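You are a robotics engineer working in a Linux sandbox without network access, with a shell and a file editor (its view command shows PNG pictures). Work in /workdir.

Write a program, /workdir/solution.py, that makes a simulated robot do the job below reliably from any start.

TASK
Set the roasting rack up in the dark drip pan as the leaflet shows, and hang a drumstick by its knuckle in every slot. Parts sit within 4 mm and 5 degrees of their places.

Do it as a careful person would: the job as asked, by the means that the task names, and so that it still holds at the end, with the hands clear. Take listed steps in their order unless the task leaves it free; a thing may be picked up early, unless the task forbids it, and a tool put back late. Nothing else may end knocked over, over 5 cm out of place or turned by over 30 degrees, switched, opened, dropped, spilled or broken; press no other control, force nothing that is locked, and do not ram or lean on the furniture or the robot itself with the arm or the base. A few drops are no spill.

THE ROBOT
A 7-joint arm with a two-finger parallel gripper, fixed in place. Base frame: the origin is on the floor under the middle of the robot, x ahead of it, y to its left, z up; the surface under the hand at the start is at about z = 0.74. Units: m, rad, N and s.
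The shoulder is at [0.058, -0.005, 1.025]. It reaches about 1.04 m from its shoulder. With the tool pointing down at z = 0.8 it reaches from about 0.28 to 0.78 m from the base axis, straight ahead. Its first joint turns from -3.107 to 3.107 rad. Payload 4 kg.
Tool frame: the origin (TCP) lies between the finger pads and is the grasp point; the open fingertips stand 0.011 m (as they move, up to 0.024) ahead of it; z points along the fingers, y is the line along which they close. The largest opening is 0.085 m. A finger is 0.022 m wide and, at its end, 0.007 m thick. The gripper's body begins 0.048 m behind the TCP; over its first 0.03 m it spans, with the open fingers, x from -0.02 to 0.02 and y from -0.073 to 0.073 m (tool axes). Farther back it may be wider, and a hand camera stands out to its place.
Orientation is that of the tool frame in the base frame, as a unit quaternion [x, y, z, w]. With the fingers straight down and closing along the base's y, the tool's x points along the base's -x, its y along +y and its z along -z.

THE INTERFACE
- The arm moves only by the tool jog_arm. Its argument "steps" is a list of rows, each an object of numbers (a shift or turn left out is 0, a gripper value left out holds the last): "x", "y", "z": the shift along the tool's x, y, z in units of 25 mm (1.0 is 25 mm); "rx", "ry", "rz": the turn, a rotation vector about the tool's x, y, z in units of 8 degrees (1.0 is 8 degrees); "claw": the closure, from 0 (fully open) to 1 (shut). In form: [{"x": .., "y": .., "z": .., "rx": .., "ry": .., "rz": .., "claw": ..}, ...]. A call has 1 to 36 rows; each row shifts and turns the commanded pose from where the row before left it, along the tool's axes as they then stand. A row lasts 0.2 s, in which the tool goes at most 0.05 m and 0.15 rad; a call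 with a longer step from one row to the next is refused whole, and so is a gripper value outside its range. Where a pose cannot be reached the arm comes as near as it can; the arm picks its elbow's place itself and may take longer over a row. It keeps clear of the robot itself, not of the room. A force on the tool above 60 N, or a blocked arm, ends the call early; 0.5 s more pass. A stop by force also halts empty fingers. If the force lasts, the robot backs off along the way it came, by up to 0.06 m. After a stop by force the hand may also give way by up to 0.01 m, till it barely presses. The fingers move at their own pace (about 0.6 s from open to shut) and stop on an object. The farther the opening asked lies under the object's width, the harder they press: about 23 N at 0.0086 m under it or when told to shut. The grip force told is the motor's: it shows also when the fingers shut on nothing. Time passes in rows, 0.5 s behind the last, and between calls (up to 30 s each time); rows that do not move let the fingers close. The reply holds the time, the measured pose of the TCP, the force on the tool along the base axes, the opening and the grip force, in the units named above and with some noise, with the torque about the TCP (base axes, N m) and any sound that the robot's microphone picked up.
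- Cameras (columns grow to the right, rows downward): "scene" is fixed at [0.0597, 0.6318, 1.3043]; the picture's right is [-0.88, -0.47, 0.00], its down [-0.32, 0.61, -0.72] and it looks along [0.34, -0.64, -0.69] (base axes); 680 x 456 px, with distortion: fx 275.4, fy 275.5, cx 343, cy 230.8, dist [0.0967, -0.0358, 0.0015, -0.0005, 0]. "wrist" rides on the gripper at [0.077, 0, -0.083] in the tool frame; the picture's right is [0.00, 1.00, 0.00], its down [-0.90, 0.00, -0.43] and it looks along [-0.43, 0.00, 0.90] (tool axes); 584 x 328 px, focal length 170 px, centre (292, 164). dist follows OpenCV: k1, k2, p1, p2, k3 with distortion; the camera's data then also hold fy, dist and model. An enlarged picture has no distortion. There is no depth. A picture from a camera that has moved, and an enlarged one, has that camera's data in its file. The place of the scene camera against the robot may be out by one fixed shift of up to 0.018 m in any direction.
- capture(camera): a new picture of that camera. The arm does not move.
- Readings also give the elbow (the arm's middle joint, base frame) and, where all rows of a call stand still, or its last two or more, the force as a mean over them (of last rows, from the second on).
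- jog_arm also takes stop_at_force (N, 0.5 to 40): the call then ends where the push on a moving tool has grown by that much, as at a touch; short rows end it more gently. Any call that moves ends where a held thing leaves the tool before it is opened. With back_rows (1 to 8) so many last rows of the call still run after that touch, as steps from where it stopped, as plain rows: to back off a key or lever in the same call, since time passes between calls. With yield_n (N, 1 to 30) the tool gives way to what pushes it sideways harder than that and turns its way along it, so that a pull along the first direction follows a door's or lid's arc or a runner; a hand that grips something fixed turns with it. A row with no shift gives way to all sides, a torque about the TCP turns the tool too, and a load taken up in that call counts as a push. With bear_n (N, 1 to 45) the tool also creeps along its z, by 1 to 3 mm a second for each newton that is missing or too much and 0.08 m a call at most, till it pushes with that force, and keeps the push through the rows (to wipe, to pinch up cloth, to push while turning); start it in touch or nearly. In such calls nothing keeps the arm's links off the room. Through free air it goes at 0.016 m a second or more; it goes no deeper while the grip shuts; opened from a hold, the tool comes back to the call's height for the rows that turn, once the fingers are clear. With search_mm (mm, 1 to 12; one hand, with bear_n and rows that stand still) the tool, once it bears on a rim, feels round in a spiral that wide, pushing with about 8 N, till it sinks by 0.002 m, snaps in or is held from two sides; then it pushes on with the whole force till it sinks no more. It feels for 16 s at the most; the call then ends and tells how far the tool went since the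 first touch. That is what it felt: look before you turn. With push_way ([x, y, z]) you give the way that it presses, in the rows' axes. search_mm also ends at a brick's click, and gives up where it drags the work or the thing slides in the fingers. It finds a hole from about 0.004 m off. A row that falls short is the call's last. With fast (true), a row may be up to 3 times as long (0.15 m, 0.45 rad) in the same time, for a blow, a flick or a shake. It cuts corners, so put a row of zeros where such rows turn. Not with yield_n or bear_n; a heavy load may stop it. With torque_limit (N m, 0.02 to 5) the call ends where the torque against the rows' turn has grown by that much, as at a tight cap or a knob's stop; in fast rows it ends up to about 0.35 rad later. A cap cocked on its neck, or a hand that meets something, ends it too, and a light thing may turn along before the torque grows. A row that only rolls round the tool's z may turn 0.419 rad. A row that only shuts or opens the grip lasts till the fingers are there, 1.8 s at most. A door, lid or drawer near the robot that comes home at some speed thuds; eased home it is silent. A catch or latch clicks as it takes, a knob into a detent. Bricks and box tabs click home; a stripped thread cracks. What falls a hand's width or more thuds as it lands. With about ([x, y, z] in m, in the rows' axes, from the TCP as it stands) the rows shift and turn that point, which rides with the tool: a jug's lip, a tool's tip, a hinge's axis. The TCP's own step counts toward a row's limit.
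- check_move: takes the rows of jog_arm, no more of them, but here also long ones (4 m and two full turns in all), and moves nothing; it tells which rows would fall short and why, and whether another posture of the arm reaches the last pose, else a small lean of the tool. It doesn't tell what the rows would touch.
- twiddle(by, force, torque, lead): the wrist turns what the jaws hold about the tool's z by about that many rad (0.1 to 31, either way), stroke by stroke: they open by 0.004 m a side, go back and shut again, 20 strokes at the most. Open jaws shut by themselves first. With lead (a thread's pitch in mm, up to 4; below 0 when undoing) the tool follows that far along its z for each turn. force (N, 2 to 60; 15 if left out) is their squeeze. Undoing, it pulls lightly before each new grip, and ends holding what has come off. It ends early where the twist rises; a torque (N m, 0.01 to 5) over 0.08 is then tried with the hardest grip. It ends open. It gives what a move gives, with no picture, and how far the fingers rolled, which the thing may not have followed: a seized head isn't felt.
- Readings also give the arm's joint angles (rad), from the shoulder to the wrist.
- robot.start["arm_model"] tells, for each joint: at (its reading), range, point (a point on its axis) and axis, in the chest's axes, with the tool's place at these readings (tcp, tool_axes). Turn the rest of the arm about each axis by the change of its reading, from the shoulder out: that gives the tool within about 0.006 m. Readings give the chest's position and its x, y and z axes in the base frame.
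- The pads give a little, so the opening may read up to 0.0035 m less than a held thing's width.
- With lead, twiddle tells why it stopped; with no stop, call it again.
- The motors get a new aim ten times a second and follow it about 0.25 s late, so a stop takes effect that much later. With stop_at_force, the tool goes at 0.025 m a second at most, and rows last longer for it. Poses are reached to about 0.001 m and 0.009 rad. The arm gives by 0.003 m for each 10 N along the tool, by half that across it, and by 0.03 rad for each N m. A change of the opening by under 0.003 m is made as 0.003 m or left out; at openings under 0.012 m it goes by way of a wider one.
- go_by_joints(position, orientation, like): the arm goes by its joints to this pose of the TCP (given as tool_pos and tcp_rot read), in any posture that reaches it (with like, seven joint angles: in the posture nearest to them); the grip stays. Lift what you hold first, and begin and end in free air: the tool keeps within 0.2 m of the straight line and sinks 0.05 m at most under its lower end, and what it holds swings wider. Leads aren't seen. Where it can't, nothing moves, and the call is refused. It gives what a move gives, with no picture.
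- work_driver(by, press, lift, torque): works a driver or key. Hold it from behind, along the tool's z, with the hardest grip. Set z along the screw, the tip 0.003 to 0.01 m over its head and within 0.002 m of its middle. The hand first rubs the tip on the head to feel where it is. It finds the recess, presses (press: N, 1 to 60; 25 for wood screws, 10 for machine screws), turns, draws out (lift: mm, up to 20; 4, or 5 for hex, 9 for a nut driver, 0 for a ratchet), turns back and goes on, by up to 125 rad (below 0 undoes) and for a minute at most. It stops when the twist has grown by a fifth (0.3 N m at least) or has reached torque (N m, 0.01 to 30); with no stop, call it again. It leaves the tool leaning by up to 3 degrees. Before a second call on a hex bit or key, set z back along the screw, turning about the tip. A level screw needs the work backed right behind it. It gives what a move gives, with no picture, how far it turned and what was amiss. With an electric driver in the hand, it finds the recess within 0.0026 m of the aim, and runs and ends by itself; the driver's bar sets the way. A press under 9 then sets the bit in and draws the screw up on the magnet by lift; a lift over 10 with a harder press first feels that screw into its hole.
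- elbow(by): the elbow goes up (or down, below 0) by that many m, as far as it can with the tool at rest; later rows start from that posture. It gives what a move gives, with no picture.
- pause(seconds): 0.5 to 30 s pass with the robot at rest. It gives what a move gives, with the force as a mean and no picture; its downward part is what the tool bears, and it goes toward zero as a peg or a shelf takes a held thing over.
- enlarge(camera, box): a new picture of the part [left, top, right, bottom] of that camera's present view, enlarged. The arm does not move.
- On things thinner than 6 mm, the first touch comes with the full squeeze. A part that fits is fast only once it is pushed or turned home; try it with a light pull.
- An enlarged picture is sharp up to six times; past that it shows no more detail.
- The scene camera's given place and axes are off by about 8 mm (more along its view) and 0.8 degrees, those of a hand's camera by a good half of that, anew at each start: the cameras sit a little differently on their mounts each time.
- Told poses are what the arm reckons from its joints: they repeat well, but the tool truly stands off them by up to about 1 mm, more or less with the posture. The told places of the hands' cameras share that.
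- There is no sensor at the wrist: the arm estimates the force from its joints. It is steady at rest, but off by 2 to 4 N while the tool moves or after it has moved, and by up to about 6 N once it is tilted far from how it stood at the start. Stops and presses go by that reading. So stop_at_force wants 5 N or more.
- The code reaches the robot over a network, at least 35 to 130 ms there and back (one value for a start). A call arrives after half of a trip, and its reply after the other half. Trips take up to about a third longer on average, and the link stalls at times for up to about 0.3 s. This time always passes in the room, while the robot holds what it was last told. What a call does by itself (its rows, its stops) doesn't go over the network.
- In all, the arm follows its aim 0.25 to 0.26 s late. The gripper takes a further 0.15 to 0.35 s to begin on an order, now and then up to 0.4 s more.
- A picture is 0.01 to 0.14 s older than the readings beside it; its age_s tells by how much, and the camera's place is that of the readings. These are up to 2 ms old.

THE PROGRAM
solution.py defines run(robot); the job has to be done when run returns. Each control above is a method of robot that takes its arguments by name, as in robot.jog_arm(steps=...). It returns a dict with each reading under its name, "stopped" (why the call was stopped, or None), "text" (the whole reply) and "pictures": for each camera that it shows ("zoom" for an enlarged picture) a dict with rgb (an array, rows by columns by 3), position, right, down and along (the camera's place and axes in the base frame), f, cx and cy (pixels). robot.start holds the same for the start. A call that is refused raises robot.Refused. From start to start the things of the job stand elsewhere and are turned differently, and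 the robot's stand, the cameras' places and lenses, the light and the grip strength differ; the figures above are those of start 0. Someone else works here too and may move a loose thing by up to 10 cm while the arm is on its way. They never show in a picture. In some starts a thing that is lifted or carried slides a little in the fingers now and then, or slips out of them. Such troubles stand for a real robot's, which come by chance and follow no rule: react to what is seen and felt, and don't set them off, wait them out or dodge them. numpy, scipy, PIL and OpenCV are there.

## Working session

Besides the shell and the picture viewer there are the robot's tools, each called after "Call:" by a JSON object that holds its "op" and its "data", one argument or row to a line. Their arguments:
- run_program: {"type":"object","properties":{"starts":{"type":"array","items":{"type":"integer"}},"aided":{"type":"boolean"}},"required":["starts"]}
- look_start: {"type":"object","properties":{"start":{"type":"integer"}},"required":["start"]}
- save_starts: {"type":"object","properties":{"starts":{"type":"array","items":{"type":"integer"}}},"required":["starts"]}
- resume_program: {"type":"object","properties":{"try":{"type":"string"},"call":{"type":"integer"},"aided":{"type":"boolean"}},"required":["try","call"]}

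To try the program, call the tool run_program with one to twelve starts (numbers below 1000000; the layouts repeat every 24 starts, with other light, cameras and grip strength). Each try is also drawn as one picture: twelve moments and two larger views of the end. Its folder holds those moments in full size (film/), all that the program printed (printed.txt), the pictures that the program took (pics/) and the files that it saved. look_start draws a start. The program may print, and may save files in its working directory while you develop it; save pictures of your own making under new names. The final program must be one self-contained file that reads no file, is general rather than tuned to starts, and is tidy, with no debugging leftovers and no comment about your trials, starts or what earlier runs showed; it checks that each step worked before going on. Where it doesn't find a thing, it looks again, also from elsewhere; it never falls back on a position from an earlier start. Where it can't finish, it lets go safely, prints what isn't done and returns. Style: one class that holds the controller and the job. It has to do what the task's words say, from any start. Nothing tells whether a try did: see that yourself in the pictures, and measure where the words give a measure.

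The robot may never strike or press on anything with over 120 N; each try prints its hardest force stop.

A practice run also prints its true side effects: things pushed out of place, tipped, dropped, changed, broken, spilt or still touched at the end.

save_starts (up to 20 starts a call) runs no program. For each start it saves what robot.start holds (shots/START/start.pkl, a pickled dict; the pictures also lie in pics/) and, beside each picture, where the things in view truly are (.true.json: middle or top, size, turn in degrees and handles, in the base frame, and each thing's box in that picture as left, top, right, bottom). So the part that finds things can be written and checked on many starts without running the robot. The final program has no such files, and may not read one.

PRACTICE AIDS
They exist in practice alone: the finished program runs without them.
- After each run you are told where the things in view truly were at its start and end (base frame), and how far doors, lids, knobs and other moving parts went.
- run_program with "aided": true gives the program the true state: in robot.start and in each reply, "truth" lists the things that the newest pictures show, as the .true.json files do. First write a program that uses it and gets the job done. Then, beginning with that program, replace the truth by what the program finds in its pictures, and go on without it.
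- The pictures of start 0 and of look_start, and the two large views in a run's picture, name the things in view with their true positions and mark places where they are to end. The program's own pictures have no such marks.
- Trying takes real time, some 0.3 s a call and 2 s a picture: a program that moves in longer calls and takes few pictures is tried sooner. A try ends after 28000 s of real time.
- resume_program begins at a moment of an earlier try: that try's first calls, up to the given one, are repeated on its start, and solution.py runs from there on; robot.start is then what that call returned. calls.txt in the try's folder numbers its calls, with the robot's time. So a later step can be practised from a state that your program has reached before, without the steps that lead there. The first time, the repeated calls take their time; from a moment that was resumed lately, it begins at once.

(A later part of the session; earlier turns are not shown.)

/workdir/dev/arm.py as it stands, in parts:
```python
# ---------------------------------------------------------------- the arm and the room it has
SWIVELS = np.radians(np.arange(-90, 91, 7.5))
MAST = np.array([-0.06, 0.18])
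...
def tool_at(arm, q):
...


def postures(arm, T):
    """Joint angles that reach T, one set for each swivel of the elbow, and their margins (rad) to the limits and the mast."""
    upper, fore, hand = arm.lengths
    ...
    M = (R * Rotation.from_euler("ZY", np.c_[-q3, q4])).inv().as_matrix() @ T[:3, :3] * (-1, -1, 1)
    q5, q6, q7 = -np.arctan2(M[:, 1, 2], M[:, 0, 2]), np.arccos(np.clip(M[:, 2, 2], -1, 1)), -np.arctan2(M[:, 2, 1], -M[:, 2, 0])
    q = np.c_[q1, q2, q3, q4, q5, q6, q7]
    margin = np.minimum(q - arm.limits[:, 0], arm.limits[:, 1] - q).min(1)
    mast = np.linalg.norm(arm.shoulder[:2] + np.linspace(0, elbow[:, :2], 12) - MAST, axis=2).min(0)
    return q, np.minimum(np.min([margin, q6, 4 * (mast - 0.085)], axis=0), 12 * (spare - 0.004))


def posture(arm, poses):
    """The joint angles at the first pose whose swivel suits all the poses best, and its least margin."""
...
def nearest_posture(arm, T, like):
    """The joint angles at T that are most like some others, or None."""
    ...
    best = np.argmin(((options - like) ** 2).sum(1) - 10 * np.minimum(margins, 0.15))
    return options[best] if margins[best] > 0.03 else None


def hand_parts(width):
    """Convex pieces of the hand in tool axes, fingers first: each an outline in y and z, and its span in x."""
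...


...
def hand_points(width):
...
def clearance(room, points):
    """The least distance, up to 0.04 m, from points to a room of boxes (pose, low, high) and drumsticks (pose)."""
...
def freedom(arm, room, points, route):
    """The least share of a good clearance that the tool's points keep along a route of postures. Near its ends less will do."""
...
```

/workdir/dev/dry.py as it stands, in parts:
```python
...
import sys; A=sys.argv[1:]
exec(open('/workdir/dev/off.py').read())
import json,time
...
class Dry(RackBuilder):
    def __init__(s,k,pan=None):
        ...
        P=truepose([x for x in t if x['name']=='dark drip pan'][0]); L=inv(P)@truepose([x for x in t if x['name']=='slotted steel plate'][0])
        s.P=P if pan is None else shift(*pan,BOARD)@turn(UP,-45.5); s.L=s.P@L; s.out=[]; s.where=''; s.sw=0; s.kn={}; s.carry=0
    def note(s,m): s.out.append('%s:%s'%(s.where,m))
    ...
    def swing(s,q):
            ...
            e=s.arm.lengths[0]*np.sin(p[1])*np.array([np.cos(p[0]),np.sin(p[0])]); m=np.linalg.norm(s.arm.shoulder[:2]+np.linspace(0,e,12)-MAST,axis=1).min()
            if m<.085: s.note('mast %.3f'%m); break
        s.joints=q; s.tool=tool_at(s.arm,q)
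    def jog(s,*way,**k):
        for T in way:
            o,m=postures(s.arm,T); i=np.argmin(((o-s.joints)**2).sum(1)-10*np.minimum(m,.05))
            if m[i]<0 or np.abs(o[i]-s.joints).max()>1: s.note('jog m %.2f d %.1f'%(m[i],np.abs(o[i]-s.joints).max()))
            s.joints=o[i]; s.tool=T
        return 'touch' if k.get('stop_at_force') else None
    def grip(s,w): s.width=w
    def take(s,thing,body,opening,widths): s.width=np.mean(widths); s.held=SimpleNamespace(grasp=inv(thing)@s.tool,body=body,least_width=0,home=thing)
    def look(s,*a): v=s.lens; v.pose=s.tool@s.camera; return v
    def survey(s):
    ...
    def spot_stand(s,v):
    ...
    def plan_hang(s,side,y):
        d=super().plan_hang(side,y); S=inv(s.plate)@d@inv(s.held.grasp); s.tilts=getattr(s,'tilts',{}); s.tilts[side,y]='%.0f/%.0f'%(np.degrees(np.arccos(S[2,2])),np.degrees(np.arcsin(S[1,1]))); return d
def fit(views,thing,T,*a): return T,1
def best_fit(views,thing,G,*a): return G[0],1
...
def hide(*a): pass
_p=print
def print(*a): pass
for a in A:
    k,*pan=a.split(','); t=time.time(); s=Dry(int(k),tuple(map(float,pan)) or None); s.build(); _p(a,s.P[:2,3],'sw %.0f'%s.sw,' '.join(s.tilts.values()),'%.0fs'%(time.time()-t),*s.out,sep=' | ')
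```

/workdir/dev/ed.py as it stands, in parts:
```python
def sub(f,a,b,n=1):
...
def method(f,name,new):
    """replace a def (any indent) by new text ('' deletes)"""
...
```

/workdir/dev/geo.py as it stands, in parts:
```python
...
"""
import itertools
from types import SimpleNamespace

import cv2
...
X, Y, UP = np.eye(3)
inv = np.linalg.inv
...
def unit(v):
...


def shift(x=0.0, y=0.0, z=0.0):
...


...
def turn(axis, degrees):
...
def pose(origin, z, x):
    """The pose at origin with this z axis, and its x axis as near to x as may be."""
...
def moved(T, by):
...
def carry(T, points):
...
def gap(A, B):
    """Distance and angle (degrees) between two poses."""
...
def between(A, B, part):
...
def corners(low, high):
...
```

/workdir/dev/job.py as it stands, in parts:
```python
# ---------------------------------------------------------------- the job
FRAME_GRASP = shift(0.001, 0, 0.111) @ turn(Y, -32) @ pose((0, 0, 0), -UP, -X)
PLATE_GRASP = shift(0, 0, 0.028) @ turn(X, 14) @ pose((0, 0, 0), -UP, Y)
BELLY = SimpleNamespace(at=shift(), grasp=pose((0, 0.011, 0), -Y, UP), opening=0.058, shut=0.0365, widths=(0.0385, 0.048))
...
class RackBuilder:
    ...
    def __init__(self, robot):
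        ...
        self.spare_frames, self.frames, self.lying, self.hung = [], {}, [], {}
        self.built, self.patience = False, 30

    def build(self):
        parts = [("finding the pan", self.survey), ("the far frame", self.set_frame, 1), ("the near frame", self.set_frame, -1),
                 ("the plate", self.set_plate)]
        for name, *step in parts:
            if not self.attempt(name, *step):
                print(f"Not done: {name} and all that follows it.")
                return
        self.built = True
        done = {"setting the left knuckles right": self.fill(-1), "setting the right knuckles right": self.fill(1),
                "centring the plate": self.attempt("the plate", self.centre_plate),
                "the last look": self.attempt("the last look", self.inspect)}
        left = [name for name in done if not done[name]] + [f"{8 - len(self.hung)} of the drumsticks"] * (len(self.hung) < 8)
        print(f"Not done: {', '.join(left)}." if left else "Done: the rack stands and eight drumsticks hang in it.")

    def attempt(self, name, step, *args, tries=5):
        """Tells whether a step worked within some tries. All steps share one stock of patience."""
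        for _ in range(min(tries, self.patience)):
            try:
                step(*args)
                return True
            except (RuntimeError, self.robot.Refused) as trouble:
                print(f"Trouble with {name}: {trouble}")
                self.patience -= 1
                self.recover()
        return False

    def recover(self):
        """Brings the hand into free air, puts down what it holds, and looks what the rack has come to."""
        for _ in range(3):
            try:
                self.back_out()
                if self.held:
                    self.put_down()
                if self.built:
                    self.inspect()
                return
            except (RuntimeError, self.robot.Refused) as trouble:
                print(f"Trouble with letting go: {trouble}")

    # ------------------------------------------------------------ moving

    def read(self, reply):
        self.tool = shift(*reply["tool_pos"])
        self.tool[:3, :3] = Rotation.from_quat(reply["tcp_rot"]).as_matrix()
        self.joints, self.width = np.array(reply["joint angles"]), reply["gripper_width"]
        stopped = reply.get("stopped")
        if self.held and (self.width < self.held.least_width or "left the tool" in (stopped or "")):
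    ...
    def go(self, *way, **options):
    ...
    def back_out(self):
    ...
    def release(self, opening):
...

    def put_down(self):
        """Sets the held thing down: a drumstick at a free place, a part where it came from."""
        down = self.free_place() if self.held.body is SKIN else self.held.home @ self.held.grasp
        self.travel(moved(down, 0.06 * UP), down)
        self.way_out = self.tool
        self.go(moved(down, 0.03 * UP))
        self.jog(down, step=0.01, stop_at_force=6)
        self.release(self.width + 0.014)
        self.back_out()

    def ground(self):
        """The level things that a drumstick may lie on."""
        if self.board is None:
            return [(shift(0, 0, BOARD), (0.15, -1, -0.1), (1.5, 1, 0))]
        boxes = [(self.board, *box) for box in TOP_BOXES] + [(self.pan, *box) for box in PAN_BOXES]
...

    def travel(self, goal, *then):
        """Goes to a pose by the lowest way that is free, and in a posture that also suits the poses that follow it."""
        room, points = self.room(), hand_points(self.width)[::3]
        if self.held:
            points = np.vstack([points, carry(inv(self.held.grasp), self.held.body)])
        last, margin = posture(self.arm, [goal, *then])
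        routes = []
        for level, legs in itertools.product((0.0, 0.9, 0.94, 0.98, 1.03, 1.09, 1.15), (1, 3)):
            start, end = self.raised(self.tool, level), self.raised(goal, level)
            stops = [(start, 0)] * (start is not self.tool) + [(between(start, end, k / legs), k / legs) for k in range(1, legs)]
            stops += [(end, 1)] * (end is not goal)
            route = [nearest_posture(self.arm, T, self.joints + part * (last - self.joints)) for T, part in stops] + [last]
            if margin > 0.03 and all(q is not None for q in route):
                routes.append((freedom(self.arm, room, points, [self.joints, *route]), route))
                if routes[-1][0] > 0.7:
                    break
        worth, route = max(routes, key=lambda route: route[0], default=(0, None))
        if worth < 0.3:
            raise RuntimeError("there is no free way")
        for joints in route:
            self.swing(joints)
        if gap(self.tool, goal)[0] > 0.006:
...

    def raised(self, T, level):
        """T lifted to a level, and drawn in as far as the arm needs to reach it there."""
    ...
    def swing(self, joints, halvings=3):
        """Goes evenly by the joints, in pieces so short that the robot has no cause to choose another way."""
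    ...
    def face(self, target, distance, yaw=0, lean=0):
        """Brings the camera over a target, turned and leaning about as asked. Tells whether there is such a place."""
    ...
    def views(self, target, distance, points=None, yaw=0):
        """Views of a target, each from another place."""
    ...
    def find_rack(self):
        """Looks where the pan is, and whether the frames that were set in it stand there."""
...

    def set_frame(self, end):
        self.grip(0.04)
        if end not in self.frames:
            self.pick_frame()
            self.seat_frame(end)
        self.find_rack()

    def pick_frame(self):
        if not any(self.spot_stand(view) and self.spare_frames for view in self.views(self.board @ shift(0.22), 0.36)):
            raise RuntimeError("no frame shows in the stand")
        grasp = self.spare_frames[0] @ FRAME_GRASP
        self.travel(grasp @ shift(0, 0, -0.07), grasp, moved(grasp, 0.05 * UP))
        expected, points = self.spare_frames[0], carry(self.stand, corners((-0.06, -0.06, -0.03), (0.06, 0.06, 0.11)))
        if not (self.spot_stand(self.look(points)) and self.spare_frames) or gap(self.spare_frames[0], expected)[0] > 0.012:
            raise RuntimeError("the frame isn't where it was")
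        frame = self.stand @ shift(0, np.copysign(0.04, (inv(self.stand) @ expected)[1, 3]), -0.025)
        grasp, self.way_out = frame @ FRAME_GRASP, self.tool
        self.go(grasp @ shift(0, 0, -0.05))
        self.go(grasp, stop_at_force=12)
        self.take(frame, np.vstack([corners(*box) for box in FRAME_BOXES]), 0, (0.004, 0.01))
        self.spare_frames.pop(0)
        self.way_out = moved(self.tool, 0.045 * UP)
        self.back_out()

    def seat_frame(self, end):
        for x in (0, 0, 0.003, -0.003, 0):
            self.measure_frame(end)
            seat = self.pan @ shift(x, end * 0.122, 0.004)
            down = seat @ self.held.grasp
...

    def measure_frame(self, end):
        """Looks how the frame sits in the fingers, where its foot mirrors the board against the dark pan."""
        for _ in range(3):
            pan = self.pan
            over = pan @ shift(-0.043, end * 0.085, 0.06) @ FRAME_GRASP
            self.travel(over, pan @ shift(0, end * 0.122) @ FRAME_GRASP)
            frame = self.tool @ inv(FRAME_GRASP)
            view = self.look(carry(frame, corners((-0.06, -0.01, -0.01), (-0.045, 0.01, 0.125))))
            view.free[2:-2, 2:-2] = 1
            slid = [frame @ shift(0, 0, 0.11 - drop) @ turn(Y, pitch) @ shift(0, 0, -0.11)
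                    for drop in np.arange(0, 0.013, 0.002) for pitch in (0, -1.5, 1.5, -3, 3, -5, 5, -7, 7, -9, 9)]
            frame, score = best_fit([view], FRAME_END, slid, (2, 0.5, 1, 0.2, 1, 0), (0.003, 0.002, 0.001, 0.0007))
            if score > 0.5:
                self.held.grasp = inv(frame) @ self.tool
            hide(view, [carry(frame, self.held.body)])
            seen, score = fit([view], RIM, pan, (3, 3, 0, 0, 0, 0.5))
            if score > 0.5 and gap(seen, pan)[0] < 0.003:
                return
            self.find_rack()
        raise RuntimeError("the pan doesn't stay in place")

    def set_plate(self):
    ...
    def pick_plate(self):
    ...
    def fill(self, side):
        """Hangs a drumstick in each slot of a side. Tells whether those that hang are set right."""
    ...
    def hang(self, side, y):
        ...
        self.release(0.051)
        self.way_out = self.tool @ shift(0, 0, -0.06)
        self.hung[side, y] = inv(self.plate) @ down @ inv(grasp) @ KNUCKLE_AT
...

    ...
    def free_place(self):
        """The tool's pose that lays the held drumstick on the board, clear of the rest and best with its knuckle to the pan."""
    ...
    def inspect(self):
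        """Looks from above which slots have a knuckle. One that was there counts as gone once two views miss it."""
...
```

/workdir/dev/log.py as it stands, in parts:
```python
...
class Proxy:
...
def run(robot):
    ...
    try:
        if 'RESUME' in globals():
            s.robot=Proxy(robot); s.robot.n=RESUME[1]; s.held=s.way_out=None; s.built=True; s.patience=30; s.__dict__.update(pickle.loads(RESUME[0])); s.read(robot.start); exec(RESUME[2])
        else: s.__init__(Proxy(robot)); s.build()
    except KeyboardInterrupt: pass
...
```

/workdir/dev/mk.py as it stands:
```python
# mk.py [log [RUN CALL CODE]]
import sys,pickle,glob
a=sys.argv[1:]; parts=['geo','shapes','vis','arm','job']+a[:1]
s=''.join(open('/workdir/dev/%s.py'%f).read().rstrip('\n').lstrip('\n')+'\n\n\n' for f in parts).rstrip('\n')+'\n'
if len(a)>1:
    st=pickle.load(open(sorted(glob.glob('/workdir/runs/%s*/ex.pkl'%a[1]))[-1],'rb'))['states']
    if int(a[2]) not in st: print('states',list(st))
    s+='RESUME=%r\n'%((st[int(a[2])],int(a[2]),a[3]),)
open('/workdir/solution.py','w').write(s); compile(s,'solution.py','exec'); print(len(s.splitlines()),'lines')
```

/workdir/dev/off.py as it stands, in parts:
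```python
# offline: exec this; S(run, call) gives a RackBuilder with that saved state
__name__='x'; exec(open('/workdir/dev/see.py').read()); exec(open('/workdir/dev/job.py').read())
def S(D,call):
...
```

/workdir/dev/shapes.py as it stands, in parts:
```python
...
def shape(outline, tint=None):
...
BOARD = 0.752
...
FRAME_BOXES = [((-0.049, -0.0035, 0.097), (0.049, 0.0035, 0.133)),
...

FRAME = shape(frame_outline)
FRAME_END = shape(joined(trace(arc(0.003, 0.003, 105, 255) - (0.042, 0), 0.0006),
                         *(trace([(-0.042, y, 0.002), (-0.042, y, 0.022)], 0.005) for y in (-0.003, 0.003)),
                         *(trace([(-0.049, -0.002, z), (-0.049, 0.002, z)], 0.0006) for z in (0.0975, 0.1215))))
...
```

```bash
cd /workdir && cp dev/job.py dev/job_v2.bak && cat > /tmp/e1.py <<'EOF'
import sys; sys.path.insert(0,'/workdir/dev')
from ed import *
method('job','travel','''
    def travel(self, goal, *then):
        """Goes to a pose by the lowest way that is free, and in a posture that also suits the poses that follow it."""
        room, points = self.room(), hand_points(self.width)[::3]
        if self.held:
            points = np.vstack([points, carry(inv(self.held.grasp), self.held.body)])
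        last, margin = posture(self.arm, [goal, *then])
        routes = []
        for level, straight in itertools.product((0.0, 0.87, 0.9, 0.94, 0.98, 1.03, 1.09, 1.15), (bool(self.held), not self.held)):
            route = plan_route(self.arm, self.joints, last, level, straight)
            routes.append((freedom(self.arm, room, points, route), route))
            if routes[-1][0] > 0.7:
                break
        worth, route = max(routes, key=lambda route: route[0])
        if worth < 0.3 or margin < 0.03:
            raise RuntimeError("there is no free way")
        for joints in route[1:]:
            self.swing(joints)
        if gap(self.tool, goal)[0] > 0.006:
            self.go(goal)
''')
method('job','raised','')
sub('arm','''def hand_parts(width):''','''def raised(arm, joints, level):
    """The posture that lifts the tool toward a level, and draws it in as far as the arm needs to reach it there."""
    T = tool_at(arm, joints)
    inward = unit((arm.shoulder - T[:3, 3]) * (1, 1, 0))
    for rise, draw in itertools.product(np.arange(level - T[2, 3], 0.005, -0.03), np.arange(0, 0.15, 0.03)):
        found = nearest_posture(arm, moved(T, rise * UP + draw * inward), joints)
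        if found is not None:
            return found
    return joints


def plan_route(arm, first, last, level, straight):
    """Postures from first to last that cross over above a level: evenly by the joints, or with the tool near a straight line."""
    start, end = raised(arm, first, level), raised(arm, last, level)
    legs = int(np.abs(end - start).max() / 0.8) + 1 if straight else 1
    line = np.linspace(tool_at(arm, start)[:3, 3], tool_at(arm, end)[:3, 3], legs + 1)
    route = [first] + [start] * (start is not first)
    for joints, (x, y, z) in zip(np.linspace(start, end, legs + 1)[1:-1], line[1:-1]):
        T = tool_at(arm, joints)
        places = np.linspace((x, y, max(z, level)), np.maximum(T[:3, 3], (-1, -1, level)), 5)
        options = (nearest_posture(arm, moved(T, place - T[:3, 3]), joints) for place in places)
        route.append(next((q for q in options if q is not None), joints))
    return route + [end] * (end is not last) + [last]


def hand_parts(width):''')
sub('arm','''    return options[best] if margins[best] > 0.03 else None''','''    return options[best] if margins[best] > 0.06 and np.abs(options[best] - like).max() < 1.2 else None''')
sub('dry','''            if m<.085: s.note('mast %.3f'%m); break
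''','''            if m<.085: s.note('mast %.3f'%m); break
            if s.held:
                c=carry(inv(s.P)@tool_at(s.arm,p)@inv(s.held.grasp),s.held.body.mean(0)); e=s.ex.setdefault(s.where,[0,0]); e[0]=min(e[0],c[1]); e[1]=max(e[1],c[2])
''')
sub('dry','''s.carry=0''','''s.ex={}; s.ns=0''')
sub('dry','''s.sw+=d''','''s.sw+=d; s.ns+=1''')
sub('dry','''if m[i]<0 or np.abs(o[i]-s.joints).max()>1: s.note''','''if m[i]<0 or np.abs(o[i]-s.joints).max()>(1.8 if not s.held else 1): s.note''')
sub('dry',''''sw %.0f'%s.sw,' '.join(s.tilts.values()),''',''''sw %.0f/%d'%(s.sw,s.ns),' '.join(getattr(s,'tilts',{}).values()),' '.join('%.0f/%.0f'%(100*a,100*b) for a,b in s.ex.values()),''')
sub('dry','''        except RuntimeError as e: s.note(e); s.held=None; return name!='x\'''','''        except RuntimeError as e: s.note(e); s.held=None; return 'drum' in name or 'knuck' in name''')
EOF
python /tmp/e1.py && (python dev/dry.py 0 1 2 3 4 5 > /tmp/a.txt 2>&1 & python dev/dry.py 6 7 8 9 10 11 > /tmp/b.txt 2>&1; wait; cat /tmp/a.txt /tmp/b.txt | cut -c1-520)
```

```text
0 | [0.51 0.18] | sw 47/61 | 10/-50 | 0/15 -9/15 -2/18 0/22 | 46s | hang-1+84:there is no free way | hang-1+28:there is no free way | hang-1-28:there is no free way | hang-1-84:there is no free way | set_knuckle-1+84:there is no free way | hang-1+28:there is no free way | hang-1-28:there is no free way | hang-1-84:there is no free way | set_knuckle-1+84:there is no free way | hang-1+28:there is no free way | hang-1-28:there is no free way | hang-1-84:there is no free way | set_knuckle-1+84:there is no free way | ha
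1 | [0.49 0.27] | sw 98/143 | 13/-20 10/-10 10/-10 16/21 10/-30 10/-20 10/-10 22/-1 | 0/15 -9/15 -0/18 0/11 0/14 -5/14 -12/14 0/14 0/10 -4/14 -11/13 | 24s
2 | [0.56 0.2 ] | sw 44/58 | 10/-50 | 0/15 -8/15 0/18 0/22 | 43s | hang-1+84:there is no free way | hang-1+28:there is no free way | hang-1-28:there is no free way | hang-1-84:there is no free way | set_knuckle-1+84:there is no free way | hang-1+28:there is no free way | hang-1-28:there is no free way | hang-1-84:there is no free way | set_knuckle-1+84:there is no free way | hang-1+28:there is no free way | hang-1-28:there is no free way | hang-1-84:there is no free way | set_knuckle-1+84:there is no free way | han
3 | [0.55 0.34] | sw 9/7 |  |  | 0s | set_frame+1:there is no free way
4 | [0.56 0.19] | sw 45/58 | 10/-50 | 0/15 -9/15 0/18 0/22 | 45s | hang-1+84:there is no free way | hang-1+28:there is no free way | hang-1-28:there is no free way | hang-1-84:there is no free way | set_knuckle-1+84:there is no free way | hang-1+28:there is no free way | hang-1-28:there is no free way | hang-1-84:there is no free way | set_knuckle-1+84:there is no free way | hang-1+28:there is no free way | hang-1-28:there is no free way | hang-1-84:there is no free way | set_knuckle-1+84:there is no free way | han
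5 | [0.52 0.24] | sw 99/136 | 13/-20 10/-10 10/-9 16/21 10/-30 10/-20 10/-20 22/-1 | 0/15 -9/15 -2/18 0/10 0/14 -5/14 -12/14 0/14 0/10 -4/14 -11/13 | 24s
6 | [0.42 0.34] | sw 97/145 | 13/-20 10/-10 10/-10 16/0 10/-9 10/-10 10/-10 16/0 | 0/15 -9/15 -0/18 0/10 0/14 -5/14 -12/14 0/14 0/14 -5/14 -12/14 | 24s
7 | [0.55 0.3 ] | sw 97/137 | 10/-50 13/-19 10/-10 16/21 10/-20 10/-30 10/-20 26/-10 | 0/15 -8/15 -6/18 -1/25 0/10 -5/14 -11/14 0/14 0/14 -4/14 -12/11 | 26s | hang-1+84:there is no free way
8 | [0.45 0.31] | sw 96/143 | 13/-20 10/-10 10/-9 19/11 10/-9 10/-10 10/-10 16/0 | 0/15 -8/15 -0/18 0/10 0/14 -5/14 -12/14 0/25 0/14 -5/14 -12/14 | 24s
9 | [0.55 0.23] | sw 45/61 | 10/-50 | 0/15 -8/15 -5/18 0/18 | 44s | hang-1+84:there is no free way | hang-1+28:there is no free way | hang-1-28:there is no free way | hang-1-84:there is no free way | set_knuckle-1+84:there is no free way | hang-1+28:there is no free way | hang-1-28:there is no free way | hang-1-84:there is no free way | set_knuckle-1+84:there is no free way | hang-1+28:there is no free way | hang-1-28:there is no free way | hang-1-84:there is no free way | set_knuckle-1+84:there is no free way | ha
10 | [0.55 0.22] | sw 44/60 | 10/-50 | 0/15 -9/15 -0/18 0/22 | 45s | hang-1+84:there is no free way | hang-1+28:there is no free way | hang-1-28:there is no free way | hang-1-84:there is no free way | set_knuckle-1+84:there is no free way | hang-1+28:there is no free way | hang-1-28:there is no free way | hang-1-84:there is no free way | set_knuckle-1+84:there is no free way | hang-1+28:there is no free way | hang-1-28:there is no free way | hang-1-84:there is no free way | set_knuckle-1+84:there is no free way | h
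11 | [0.54 0.35] | sw 98/141 | 10/-50 13/-30 10/-10 16/0 10/-20 10/-20 10/-10 22/-1 | 0/15 -8/13 -0/18 -1/21 0/11 -5/14 -12/14 0/14 0/14 -4/14 -11/13 | 25s | set_frame+1:jog m -0.03 d 0.3 | hang-1+84:there is no free way
```

```bash
cd /workdir && cat > /tmp/e2.py <<'EOF'
import sys; sys.path.insert(0,'/workdir/dev')
from ed import *
sub('arm','''    """Joint angles that reach T, one set for each swivel of the elbow, and their margins (rad) to the limits and the mast."""''','''    """Joint angles that reach T, for each swivel of the elbow and bend of the wrist, and their margins (rad) to the limits."""''')
sub('arm','''    q5, q6, q7 = -np.arctan2(M[:, 1, 2], M[:, 0, 2]), np.arccos(np.clip(M[:, 2, 2], -1, 1)), -np.arctan2(M[:, 2, 1], -M[:, 2, 0])
''','''    q5, q7 = -np.arctan2(BENDS * M[:, 1, 2], BENDS * M[:, 0, 2]), -np.arctan2(BENDS * M[:, 2, 1], -BENDS * M[:, 2, 0])
    q6 = BENDS * np.arccos(np.clip(M[:, 2, 2], -1, 1))
''')
sub('arm','''np.min([margin, q6, 4 * (mast - 0.085)], axis=0)''','''np.min([margin, np.abs(q6), 4 * (mast - 0.085)], axis=0)''')
sub('arm','''SWIVELS = np.radians(np.arange(-90, 91, 7.5))''','''SWIVELS, BENDS = np.array(list(itertools.product(np.radians(np.arange(-90, 91, 7.5)), (1, -1)))).T''')
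method('arm','posture','''
def posture(arm, poses, like=None):
    """The joint angles at the first pose whose swivel suits all the poses best, and its least margin."""
    sets, margins = zip(*(postures(arm, T) for T in poses))
    margin = np.min(margins, 0)
    for a, b in zip(sets, sets[1:]):
        margin = np.where(np.abs(a - b).max(1) > np.pi, -1, margin)
    far = 0 if like is None else ((sets[0] - like) ** 2).sum(1)
    best = np.argmax(np.minimum(margin, 0.35) + 5 * np.minimum(margin, 0.1) - 0.12 * SWIVELS ** 2 - 0.008 * far)
    return sets[0][best], margin[best]
''')
sub('job','posture(self.arm, [goal, *then])','posture(self.arm, [goal, *then], self.joints)')
sub('dry',"""s.tilts[side,y]='%.0f/%.0f'%(np.degrees(np.arccos(S[2,2])),np.degrees(np.arcsin(S[1,1])))""","""s.tilts[side,y]='%.0f/%.0f%s'%(np.degrees(np.arccos(S[2,2])),np.degrees(np.arcsin(S[1,1])),'f'*int(s.joints[5]<0))""")
sub('dry',"*s.out,sep","*s.out[:4],sep")
EOF
python /tmp/e2.py && (python dev/dry.py 0 1 2 3 4 5 > /tmp/a.txt 2>&1 & python dev/dry.py 6 7 8 9 10 11 > /tmp/b.txt 2>&1; wait; cat /tmp/a.txt /tmp/b.txt | cut -c1-420)
```

```text
0 | [0.51 0.18] | sw 102/125 | 10/-50 13/-30f 10/-10f 16/21 10/-30 10/-20 10/-20 26/-10 | 0/15 -9/15 -2/18 0/10 0/44 -4/14 -11/10 0/14 0/10 -4/14 -11/11 | 27s | hang-1+84:there is no free way | hang-1+28:swing 4.3
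1 | [0.49 0.27] | sw 95/131 | 10/-50f 10/-50f 10/-19f 16/21 10/-30 10/-20 10/-10 22/-1 | 0/15 -9/15 -0/18 0/45 0/10 -4/14 -12/14 0/14 0/10 -4/14 -11/13 | 30s | hang-1+84:swing 3.9 | hang-1+84:there is no free way | hang-1+28:there is no free way
2 | [0.56 0.2 ] | sw 99/124 | 10/-50f 10/-50f 10/-19f 16/21 10/-30 10/-30 10/-20 26/-10 | 0/15 -8/15 0/18 0/43 0/10 -4/14 -12/14 0/21 0/10 -4/14 -11/11 | 28s | hang-1+84:swing 3.7 | hang-1+84:there is no free way | hang-1+28:there is no free way
3 | [0.55 0.34] | sw 9/7 |  |  | 0s | set_frame+1:there is no free way
4 | [0.56 0.19] | sw 100/120 | 10/-50 10/-50 10/-19f 16/21 10/-40 10/-30 10/-30 26/-11 | 0/15 -9/15 0/18 0/10 0/10 -4/38 -12/14 0/21 0/10 -4/10 -11/11 | 29s | hang-1+84:there is no free way | hang-1+28:there is no free way | hang-1-28:swing 4.4
5 | [0.52 0.24] | sw 96/129 | 10/-50f 10/-50f 10/-19f 16/21 10/-30 10/-20 10/-20 22/-1 | 0/15 -9/15 -2/18 0/44 0/10 -4/14 -12/14 0/14 0/10 -4/14 -11/13 | 30s | hang-1+84:swing 3.8 | hang-1+84:there is no free way | hang-1+28:there is no free way
6 | [0.42 0.34] | sw 89/122 | 10/-50f 10/-50f 10/-19f 16/0 10/-9 10/-10 10/-10 16/0 | 0/15 -9/15 -0/18 0/46 0/11 -4/14 -12/14 0/14 0/14 -5/14 -12/14 | 31s | hang-1+84:swing 4.0 | hang-1+84:there is no free way | hang-1+28:there is no free way
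7 | [0.55 0.3 ] | sw 96/119 | 10/-50f 10/-50f 10/-19f 16/21 10/-20 10/-30 10/-20 26/-10 | 0/15 -8/15 -6/18 0/51 0/10 -5/26 -11/14 0/14 0/14 -4/14 -12/11 | 28s | hang-1+84:swing 3.9 | hang-1+84:there is no free way | hang-1+28:there is no free way
8 | [0.45 0.31] | sw 88/120 | 10/-50f 10/-50f 10/-19f 16/0 10/-9 10/-10 10/-10 16/0 | 0/15 -8/15 -0/18 0/50 0/10 -4/14 -13/14 0/25 0/14 -5/14 -12/14 | 32s | hang-1+84:swing 4.0 | hang-1+84:there is no free way | hang-1+28:there is no free way
9 | [0.55 0.23] | sw 101/130 | 10/-50f 10/-50f 10/-19f 16/21 10/-40 10/-30 10/-20 26/-10 | 0/15 -8/15 -5/18 0/44 0/14 -5/14 -12/14 0/21 0/14 -4/14 -11/11 | 30s | hang-1+84:swing 3.8 | hang-1+84:there is no free way | hang-1+28:there is no free way
10 | [0.55 0.22] | sw 45/58 | 10/-50 10/-50 | 0/15 -9/15 -0/18 0/17 0/10 | 46s | hang-1+84:there is no free way | hang-1+28:there is no free way | hang-1-28:there is no free way | hang-1-84:there is no free way
11 | [0.54 0.35] | sw 94/122 | 10/-50f 10/-50f 10/-19 16/0 10/-20 10/-20 10/-10 22/-1 | 0/15 -8/13 0/18 0/48 0/12 -5/11 -12/14 0/14 0/14 -4/14 -11/13 | 26s | set_frame+1:jog m -0.03 d 0.3 | hang-1+84:swing 4.0 | hang-1+84:there is no free way | hang-1+28:there is no free way
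```

```bash
cd /workdir && cat > /tmp/d1.py <<'EOF'
import sys; K=sys.argv[1:]; sys.argv=['x']
exec(open('/workdir/dev/dry.py').read())
class D2(Dry):
    def travel(s,goal,*then):
        if s.where.startswith(K[1]):
            room, points = s.room(), hand_points(s.width)[::3]
            if s.held: points = np.vstack([points, carry(inv(s.held.grasp), s.held.body)])
            last, margin = posture(s.arm, [goal, *then],s.joints)
            _p(s.where,bool(s.held),'from',np.round(s.joints,2),'to',np.round(last,2),round(margin,2), carry(inv(s.P),s.tool[:3,3]),carry(inv(s.P),goal[:3,3]))
            _p('   ',*['%.2f'%freedom(s.arm, room, points, plan_route(s.arm, s.joints, last, level, st)) for level, st in itertools.product((0.0, 0.87, 0.9, 0.94, 0.98, 1.03, 1.09, 1.15), (True,False))])
            s.n=getattr(s,'n',0)+1
            if s.n>int(K[2]): raise KeyboardInterrupt
        super().travel(goal,*then)
s=D2(int(K[0]))
try: s.build()
except KeyboardInterrupt: pass
EOF
python /tmp/d1.py 1 hang-1+84 3; python /tmp/d1.py 3 set_frame 3
```

```text
hang-1+84 False from [-0.09  0.81 -0.    1.1   2.56 -1.65 -0.93] to [ 1.01  0.89  0.33  1.12  2.68 -1.2   1.77] 0.37 [ 0.15 -0.06  0.22] [-0.21  0.11  0.11]
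    -0.24 -0.06 -0.24 -0.06 0.09 0.04 0.88 0.57 1.60 1.33 1.60 1.60 1.60 1.60 1.60 1.60
hang-1+84 True from [ 1.01  0.89  0.33  1.12  2.68 -1.2   1.77] to [ 1.2   1.14 -0.14  2.02 -1.13 -1.5  -0.09] 0.37 [-0.21  0.11  0.11] [-0.11  0.08  0.08]
    -1.99 -0.56 -1.51 -0.22 -1.27 0.12 -0.80 0.91 -0.62 1.00 -0.73 1.00 -0.17 1.00 -0.21 1.00
hang-1+84 False from [ 1.1   1.18 -0.26  2.17 -1.09 -1.69 -0.19] to [ 0.62  0.44 -0.    1.5  -0.04  1.02  0.22] 0.53 [-0.09  0.03  0.08] [-0.04  0.02  0.24]
    -0.08 -0.34 -0.08 0.18 -0.06 -0.06 0.04 0.04 0.08 0.08 0.11 0.11 -0.01 -0.01 -0.07 -0.07
set_frame+1 False from [ 1.07  0.47 -0.    1.35  0.06  1.14 -0.32] to [ 0.19  0.65 -0.    1.05 -0.11  1.29  0.6 ] 0.53 [-0.24 -0.06  0.26] [ 0.22 -0.06  0.26]
    1.60 1.60 1.60 1.60 1.60 1.60 1.60 1.60 1.60 1.60 1.60 1.60 1.60 1.60 1.60 1.60
set_frame+1 False from [ 0.19  0.65 -0.    1.05 -0.11  1.29  0.6 ] to [0.42 1.18 0.   0.37 0.53 1.4  1.88] -0.03 [ 0.22 -0.06  0.26] [0.31 0.07 0.18]
    0.95 0.92 0.95 0.92 0.95 0.92 1.00 1.00 1.00 1.00 1.00 1.00 1.00 1.00 1.00 1.00
```

```bash
cd /workdir && cat >> /tmp/d1.py <<'EOF'
s.tool=tool_at(s.arm,s.joints)
last=np.array([ 0.62,0.44,-0.,1.5,-0.04,1.02,0.22]); room, points = s.room(), hand_points(s.width)[::3]
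for level in (.9,1.03):
    route=plan_route(s.arm,s.joints,last,level,False)
    for a,b in zip(route,route[1:]):
        _p(np.round(a,2),'->',np.round(b,2))
        _p('   ',*['%s:%.0f'%(np.rint(100*carry(inv(s.P),tool_at(s.arm,q)[:3,3])).astype(int),1000*clearance(room,carry(tool_at(s.arm,q),points))) for q in np.linspace(a,b,7)])
EOF
python /tmp/d1.py 1 hang-1+84 2 | tail -n 12
```

```text
hang-1+84 False from [ 1.1   1.18 -0.26  2.17 -1.09 -1.69 -0.19] to [ 0.62  0.44 -0.    1.5  -0.04  1.02  0.22] 0.53 [-0.09  0.03  0.08] [-0.04  0.02  0.24]
    -0.08 -0.34 -0.08 0.18 -0.06 -0.06 0.04 0.04 0.08 0.08 0.11 0.11 -0.01 -0.01 -0.07 -0.07
[ 1.1   1.18 -0.26  2.17 -1.09 -1.69 -0.19] -> [ 1.07  0.98 -0.31  2.24 -1.12 -1.64 -0.07]
    [-9  3  8]:13 [-9  3  9]:24 [-9  3 10]:16 [-9  3 11]:9 [-9  3 12]:0 [-9  3 14]:2 [-9  3 15]:3
[ 1.07  0.98 -0.31  2.24 -1.12 -1.64 -0.07] -> [ 0.62  0.44 -0.    1.5  -0.04  1.02  0.22]
    [-9  3 15]:3 [-13  10  10]:27 [-17  15  10]:26 [-19  17  12]:13 [-18  16  15]:38 [-12  11  18]:40 [-4  2 24]:40
[ 1.1   1.18 -0.26  2.17 -1.09 -1.69 -0.19] -> [ 0.96  0.6  -0.47  2.24 -1.22 -1.51  0.28]
    [-9  3  8]:13 [-9  4 11]:11 [-9  4 14]:1 [-9  4 18]:30 [-9  4 21]:40 [-9  4 24]:40 [-9  3 28]:40
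[ 0.96  0.6  -0.47  2.24 -1.22 -1.51  0.28] -> [ 0.62  0.41 -0.    1.41 -0.04  1.14  0.21]
    [-9  3 28]:40 [-15  11  25]:40 [-20  17  25]:40 [-22  18  25]:40 [-20  16  25]:40 [-13  11  25]:40 [-4  2 28]:40
[ 0.62  0.41 -0.    1.41 -0.04  1.14  0.21] -> [ 0.62  0.44 -0.    1.5  -0.04  1.02  0.22]
    [-4  2 28]:40 [-4  2 27]:40 [-4  2 26]:40 [-4  2 26]:40 [-4  2 25]:40 [-4  2 24]:40 [-4  2 24]:40
```

```bash
cd /workdir && cat > /tmp/e3.py <<'EOF'
import sys; sys.path.insert(0,'/workdir/dev')
from ed import *
sub('arm','''    return q, np.minimum(np.min([margin, np.abs(q6), 4 * (mast - 0.085)], axis=0), 12 * (spare - 0.004))''',
'''    margin = np.min([margin, np.abs(q6), 2.7 + 0.6 * BENDS - np.abs(q5), 4 * (mast - 0.085)], axis=0)
    return q, np.minimum(margin, 12 * (spare - 0.004))''')
sub('job','self.way_out = self.tool @ shift(0, 0, -0.06)','self.way_out = self.tool @ shift(0, 0, -0.085)')
sub('job','''FRAME_GRASP = shift(0.001, 0, 0.111) @ turn(Y, -32) @ pose((0, 0, 0), -UP, -X)
''','''FACE_GRASPS = [shift(0.001, 0, 0.111) @ turn(Y, -lean) @ pose((0, 0, 0), -UP, -X) for lean in (32, 38, 44, 50)]
''')
sub('shapes','''FRAME = shape(frame_outline)
''','''FRAME = shape(frame_outline)
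FRAME_BODY = np.vstack([corners(*box) for box in FRAME_BOXES])
''')
method('job','build','''
    def build(self):
        left = self.work()
        self.let_go()
        print(f"Not done: {', '.join(left)}." if left else "Done: the rack stands and eight drumsticks hang in it.")

    def work(self):
        """Does the leaflet's steps. Gives a list of what isn't done."""
        parts = [("finding the pan", self.survey), ("the far frame", self.set_frame, 1), ("the near frame", self.set_frame, -1),
                 ("the plate", self.set_plate)]
        for name, *step in parts:
            if not self.attempt(name, *step):
                return [f"{name} and all that follows it"]
        self.built = True
        done = {"setting the left knuckles right": self.fill(-1), "setting the right knuckles right": self.fill(1),
                "centring the plate": self.attempt("the plate", self.centre_plate),
                "the last look": self.attempt("the last look", self.inspect)}
        return [name for name in done if not done[name]] + [f"{8 - len(self.hung)} of the drumsticks"] * (len(self.hung) < 8)
''')
method('job','attempt','''
    def attempt(self, name, step, *args, tries=5):
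        """Tells whether a step worked within some tries. All steps share one stock of patience."""
        for _ in range(min(tries, self.patience)):
            try:
                if self.upset:
                    self.recover()
                step(*args)
                return True
            except (RuntimeError, self.robot.Refused) as trouble:
                print(f"Trouble with {name}: {trouble}")
                self.patience, self.upset = self.patience - 1, True
        return False
''')
method('job','recover','''
    def recover(self):
        """Brings the hand into free air, lays down what can be taken anew, and looks what the rack has come to."""
        self.back_out()
        if self.held and self.held.body is not FRAME_BODY:
            self.put_down()
        if self.built:
            self.inspect()
        self.upset = False

    def let_go(self):
        """Leaves the hand empty and clear. What can't be brought back is lowered where it is."""
        with suppress(RuntimeError, self.robot.Refused):
            self.back_out()
            if self.held:
                self.put_down()
        with suppress(RuntimeError, self.robot.Refused):
            if self.held:
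                self.lower(moved(self.tool, (BOARD - self.tool[2, 3]) * UP))
''')
sub('geo','''import itertools
''','''import itertools
from contextlib import suppress
''')
sub('job','self.built, self.patience = False, 30','self.built, self.upset, self.patience = False, False, 30')
method('job','put_down','''
    def put_down(self):
        """Sets the held thing down: a drumstick at a free place, a part where it came from."""
        down = self.free_place() if self.held.body is SKIN else self.held.home @ self.held.grasp
        self.travel(moved(down, 0.06 * UP), down)
        self.lower(down)

    def lower(self, down):
        """Goes down till the held thing touches, lets it go and comes back."""
        self.way_out = self.tool
        self.jog(down, step=0.01, stop_at_force=6)
        self.release(self.width + 0.014)
        self.back_out()
''')
sub('job','''            raise RuntimeError("there is no free way")
''','''            self.way_out = max((self.tool @ shift(0, 0, -d) for d in (0, 0.03)), key=lambda T: clearance(room, carry(T, points)))
            raise RuntimeError("there is no free way")
''')
method('job','set_frame','''
    def set_frame(self, end):
        if end not in self.frames:
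            if not self.held:
                self.pick_frame()
            self.seat_frame(end)
        self.find_rack()
''')
method('job','pick_frame','''
    def pick_frame(self):
        self.grip(0.04)
        if not any(self.spot_stand(view) and self.spare_frames for view in self.views(self.board @ shift(0.22), 0.36)):
            raise RuntimeError("no frame shows in the stand")
        expected = self.spare_frames[0]
        hold = max(FACE_GRASPS, key=lambda T: min(posture(self.arm, [expected @ shift(0, 0, 0.05) @ T])[1], 0.12))
        grasp = expected @ hold
        self.travel(grasp @ shift(0, 0, -0.07), grasp, moved(grasp, 0.05 * UP))
        points = carry(self.stand, corners((-0.06, -0.06, -0.03), (0.06, 0.06, 0.11)))
        if not (self.spot_stand(self.look(points)) and self.spare_frames) or gap(self.spare_frames[0], expected)[0] > 0.012:
            raise RuntimeError("the frame isn't where it was")
        frame = self.stand @ shift(0, np.copysign(0.04, (inv(self.stand) @ expected)[1, 3]), -0.025)
        grasp, self.way_out = frame @ hold, self.tool
        self.go(grasp @ shift(0, 0, -0.05))
        self.go(grasp, stop_at_force=12)
        self.take(frame, FRAME_BODY, 0, (0.004, 0.01))
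        self.spare_frames.pop(0)
        self.way_out = moved(self.tool, 0.045 * UP)
        self.back_out()
''')
method('job','measure_frame','''
    def measure_frame(self, end):
        """Looks how the frame sits in the fingers, where its foot mirrors the board against the dark pan."""
        for _ in range(3):
            pan = self.pan
            self.travel(pan @ shift(-0.043, 0.02, 0.06) @ self.held.grasp, pan @ shift(0, end * 0.122) @ self.held.grasp)
            frame = self.tool @ inv(self.held.grasp)
            view = self.look(carry(frame, corners((-0.06, -0.01, -0.035), (-0.045, 0.01, 0.125))))
            view.free[2:-2, 2:-2] = 1
            slid = [frame @ shift(0, 0, 0.11 - drop) @ turn(Y, pitch) @ shift(0, 0, -0.11)
                    for drop in np.arange(0, 0.037, 0.002) for pitch in (0, -1.5, 1.5, -3, 3, -5, 5, -7, 7, -9, 9, -12, 12)]
            frame, score = best_fit([view], FRAME_END, slid, (2, 0.5, 1, 0.2, 1, 0), (0.003, 0.002, 0.001, 0.0007))
            if score > 0.5:
                self.held.grasp = inv(frame) @ self.tool
            hide(view, [carry(frame, FRAME_BODY)])
            seen, score = fit([view], RIM, pan, (3, 3, 0, 0, 0, 0.5))
            if score > 0.5 and gap(seen, pan)[0] < 0.003:
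                return
            self.find_rack()
        raise RuntimeError("the pan doesn't stay in place")
''')
sub('log',"s.built=True; s.patience=30;","s.built=True; s.upset=False; s.patience=30;")
sub('dry',"    def grip(s,w)","    def let_go(s): pass\n    def grip(s,w)")
EOF
python /tmp/e3.py && (python dev/dry.py 0 1 2 3 4 5 0,.42,.18 0,.57,.17 > /tmp/a.txt 2>&1 & python dev/dry.py 6 7 8 9 10 11 0,.57,.36 0,.41,.36 > /tmp/b.txt 2>&1; wait; cat /tmp/a.txt /tmp/b.txt | cut -c1-420)
```

```text
0 | [0.51 0.18] | sw 110/136 | 10/-50f 10/-10f 10/-10f 16/21 10/-30 10/-20 10/-20 26/-10 | 0/15 -1/15 -2/18 0/10 0/14 -4/14 -12/14 0/14 0/10 -4/14 -11/11 | 26s
1 | [0.49 0.27] | sw 98/137 | 10/-50f 10/-10 10/-10 16/21 10/-30 10/-20 10/-10 22/-1 | 0/15 -1/15 -0/18 0/10 0/14 -5/14 -12/14 0/14 0/10 -4/14 -11/13 | 26s
2 | [0.56 0.2 ] | sw 106/137 | 10/-50f 10/-10 10/-10f 16/21 10/-30 10/-30 10/-20 26/-10 | 0/15 -1/15 0/18 0/21 0/14 -4/14 -12/14 0/21 0/10 -4/14 -11/11 | 26s
3 | [0.55 0.34] | sw 99/140 | 10/-50f 10/-10 10/-10 16/0 10/-20 10/-20 10/-20 22/-1 | 0/15 -1/15 -2/18 0/17 0/14 -5/14 -12/14 0/17 0/17 -4/14 -11/13 | 23s | set_frame+1:jog m -0.02 d 0.9 | set_frame+1:jog m -0.10 d 0.3
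4 | [0.56 0.19] | sw 109/134 | 10/-50f 10/-10f 10/-10f 16/21 10/-40 10/-30 10/-30 26/-11 | 0/15 -1/15 0/18 0/21 0/26 -4/14 -12/14 0/21 0/10 -4/10 -11/11 | 27s
5 | [0.52 0.24] | sw 98/136 | 10/-50f 10/-10 10/-10 16/21 10/-30 10/-20 10/-20 22/-1 | 0/15 -1/15 -2/18 0/10 0/14 -5/14 -12/14 0/14 0/10 -4/14 -11/13 | 24s
0,.42,.18 | [0.42 0.18] | sw 115/124 | 13/-20f 13/-20f 10/-20f 16/21 10/-9 10/-10 10/-10 16/0 | 0/15 -1/15 -2/18 0/10 0/14 -4/14 -12/14 0/10 0/14 -5/14 -12/14 | 26s
0,.57,.17 | [0.57 0.17] | sw 112/136 | 10/-50f 10/-10f 10/-10f 16/21 10/-40 10/-30 10/-30 26/-21 | 0/15 -1/15 -2/18 0/17 0/31 -4/14 -12/14 0/21 0/10 -4/17 -11/11 | 25s
6 | [0.42 0.34] | sw 98/134 | 10/-50f 10/-10 10/-10 16/0 10/-9 10/-10 10/-10 16/0 | 0/15 -1/15 -0/18 0/14 0/14 -5/14 -12/14 0/14 0/14 -5/14 -12/14 | 27s
7 | [0.55 0.3 ] | sw 96/134 | 10/-50f 10/-10 10/-10 16/21 10/-20 10/-30 10/-20 26/-10 | 0/15 -1/15 -6/18 0/10 0/14 -5/14 -11/14 0/14 0/14 -4/14 -12/11 | 25s
8 | [0.45 0.31] | sw 98/136 | 10/-50f 10/-10 10/-20f 19/11 10/-9 10/-10 10/-10 16/0 | 0/15 -1/15 -0/18 0/10 0/14 -4/14 -12/14 0/25 0/14 -5/14 -12/14 | 26s
9 | [0.55 0.23] | sw 107/143 | 10/-50f 10/-10 10/-10f 16/21 10/-40 10/-30 10/-20 26/-10 | 0/15 -1/15 -5/18 0/21 0/14 -5/14 -12/14 0/21 0/14 -4/14 -11/11 | 25s
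10 | [0.55 0.22] | sw 110/138 | 10/-50f 10/-10f 10/-10f 16/21 10/-40 10/-30 10/-20 26/-10 | 0/15 -1/15 -0/18 0/21 0/26 -4/14 -12/14 0/21 0/10 -4/14 -11/11 | 27s
11 | [0.54 0.35] | sw 97/139 | 10/-50f 10/-10 10/-10 16/0 10/-20 10/-20 10/-10 22/-1 | 0/15 -1/15 0/18 0/14 0/14 -5/14 -12/14 0/14 0/14 -4/14 -11/13 | 23s | set_frame+1:jog m -0.05 d 0.4
0,.57,.36 | [0.57 0.36] | sw 11/9 |  |  | 0s | set_frame+1:there is no free way
0,.41,.36 | [0.41 0.36] | sw 99/135 | 10/-50f 10/-10 10/-10 16/0 10/-9 10/-10 10/-10 16/0 | 0/15 -1/15 -2/18 0/14 0/14 -5/14 -12/14 0/14 0/14 -5/14 -12/14 | 25s
```

```bash
cd /workdir && cat > /tmp/e4.py <<'EOF'
import sys; sys.path.insert(0,'/workdir/dev')
from ed import *
sub('job','''FACE_GRASPS = [shift(0.001, 0, 0.111) @ turn(Y, -lean) @ pose((0, 0, 0), -UP, -X) for lean in (32, 38, 44, 50)]
''','''FACE_GRASPS = [shift(x, 0, 0.111) @ turn(Y, -lean) @ pose((0, 0, 0), -UP, -X) for x, lean in ((0.001, 32), (0, 40), (-0.01, 44), (-0.02, 46))]
''')
sub('mk','''if len(a)>1:''','''if len(a)==2: s+='CODE=%r\\n'%open(a[1]).read()
elif len(a)>1:''')
sub('log','''        else: s.__init__(Proxy(robot)); s.build()''','''        elif 'CODE' in globals(): s.__init__(Proxy(robot)); exec(CODE,dict(globals(),s=s))
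        else: s.__init__(Proxy(robot)); s.build()''')
EOF
python /tmp/e4.py; cat > dev/t_drop.py <<'EOF'
s.survey()
part=(s.pan[0,3]*1e4*0.618)%1
plate=s.pan[1,3]>0.29
def drop(b,name):
    s.go(between(s.tool,b,part)); log('DROP',name,part,1000*carry(inv(s.pan),s.tool[:3,3]))
    s.release(s.width+0.008); s.robot.pause(seconds=1); s.jog(moved(s.tool,0.1*UP)); s.grip(0.04)
    s.states[s.robot.n]=pickle.dumps({k:getattr(s,k) for k in STATE})
    for x in ((-0.3,-0.1) if plate else (0.25,0)): s.face(s.board@shift(x),0.38); v=s.look()
    ts=[t for t in v.truth if t['name']==name]; t=max(ts,key=lambda t:t['tilt']); c=carry(inv(s.pan),t['centre']); log('LIES',1000*c,t['yaw'],t['tilt'])
    print(name,np.rint(1000*c),t['tilt'])
    at=s.pan@shift(*c); r=0.16 if plate else 0.09
    for v,_ in zip(s.views(at,0.3 if plate else 0.24,carry(at,corners((-r,-r,0),(r,r,0)))),range(3)): pass
if plate:
    for e in (1,-1): s.attempt('frame',s.set_frame,e)
    s.grip(0.04); s.pick_plate(); s.go(moved(s.tool,(s.pan[2,3]+0.2-s.tool[2,3])*UP))
    drop(moved(s.tool,carry(s.pan,(0,0,0.2))-s.tool[:3,3]),'slotted steel plate')
else:
    s.pick_frame(); drop(s.pan@shift(-0.043,0.02,0.06)@s.held.grasp,'steel leg frame')
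EOF
python dev/dry.py 3 0,.57,.36 | cut -c1-300; python dev/mk.py log dev/t_drop.py
```

```text
3 | [0.55 0.34] | sw 99/141 | 10/-50f 10/-10 10/-10 16/0 10/-20 10/-20 10/-20 22/-1 | 0/15 -1/15 -2/18 0/17 0/14 -5/14 -12/14 0/17 0/17 -4/14 -11/13 | 22s | set_frame+1:jog m -0.02 d 0.9 | set_frame+1:jog m -0.11 d 0.3
0,.57,.36 | [0.57 0.36] | sw 11/9 |  |  | 0s | set_frame+1:there is no free way
1381 lines
```

```bash
cd /workdir && cat > /tmp/d2.py <<'EOF'
import sys; sys.argv=['x']
exec(open('/workdir/dev/dry.py').read())
for pan in (None,(.57,.36),(.54,.35)):
  s=Dry(3,pan); F=s.P@shift(.35,.07,.005); _p(F[:3,3],s.arm.shoulder,s.arm.lengths)
  for H in FACE_GRASPS+[shift(0,0,.111)@turn(Y,-55)@pose((0,0,0),-UP,-X)]:
    g=F@H; W=[g@shift(0,0,-.07),g,moved(g,.05*UP)]
    _p([round(float(s.arm.lengths[:2].sum()-np.linalg.norm(T[:3,3]-s.arm.lengths[2]*T[:3,2]-s.arm.shoulder)),4) for T in W],[round(float(posture(s.arm,[T])[1]),2) for T in W],np.round(posture(s.arm,W)[0],2))
EOF
python /tmp/d2.py
```

```text
[0.84 0.14 0.76] [0.06 0.   1.02] [0.42 0.31 0.31]
[0.0123, 0.0101, 0.0011] [0.1, 0.07, -0.03] [0.42 1.18 0.   0.37 0.53 1.4  1.88]
[0.0323, 0.0264, 0.019] [0.34, 0.27, 0.18] [0.48 1.12 0.   0.6  0.7  1.27 1.7 ]
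[0.0432, 0.0364, 0.0299] [0.47, 0.39, 0.31] [ 0.52  1.11 -0.    0.7   0.79  1.23  1.58]
[0.0492, 0.0424, 0.0364] [0.53, 0.46, 0.39] [0.55 1.1  0.   0.74 0.84 1.23 1.52]
[0.0585, 0.0476, 0.0442] [0.53, 0.52, 0.48] [0.57 1.14 0.   0.81 1.04 1.2  1.36]
[0.87 0.16 0.76] [0.06 0.   1.02] [0.42 0.31 0.31]
[-0.0134, -0.016, -0.0246] [-0.21, -0.24, -0.34] [ 0.43  1.33 -0.    0.03  0.52  1.56  1.97]
[0.0065, 0.0003, -0.0069] [0.03, -0.04, -0.13] [ 0.48  1.27 -0.    0.27  0.67  1.41  1.82]
[0.0174, 0.0102, 0.004] [0.16, 0.07, -0.0] [ 0.52  1.22 -0.    0.44  0.76  1.33  1.69]
[0.0234, 0.0162, 0.0104] [0.23, 0.15, 0.08] [ 0.55  1.2  -0.    0.51  0.81  1.31  1.62]
[0.0326, 0.0213, 0.0181] [0.34, 0.21, 0.17] [ 0.58  1.23 -0.    0.6   1.    1.26  1.47]
[0.84 0.15 0.76] [0.06 0.   1.02] [0.42 0.31 0.31]
[0.0173, 0.0153, 0.0063] [0.16, 0.14, 0.03] [ 0.43  1.15 -0.    0.44  0.53  1.37  1.86]
[0.0371, 0.0315, 0.0241] [0.4, 0.33, 0.24] [ 0.49  1.1  -0.    0.65  0.71  1.25  1.67]
[0.0479, 0.0414, 0.0349] [0.53, 0.45, 0.37] [ 0.53  1.09 -0.    0.73  0.8   1.22  1.56]
[0.0538, 0.0473, 0.0412] [0.53, 0.52, 0.45] [0.56 1.08 0.   0.78 0.85 1.22 1.5 ]
[0.0631, 0.0524, 0.0491] [0.53, 0.53, 0.53] [0.59 1.12 0.   0.84 1.04 1.2  1.34]
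```

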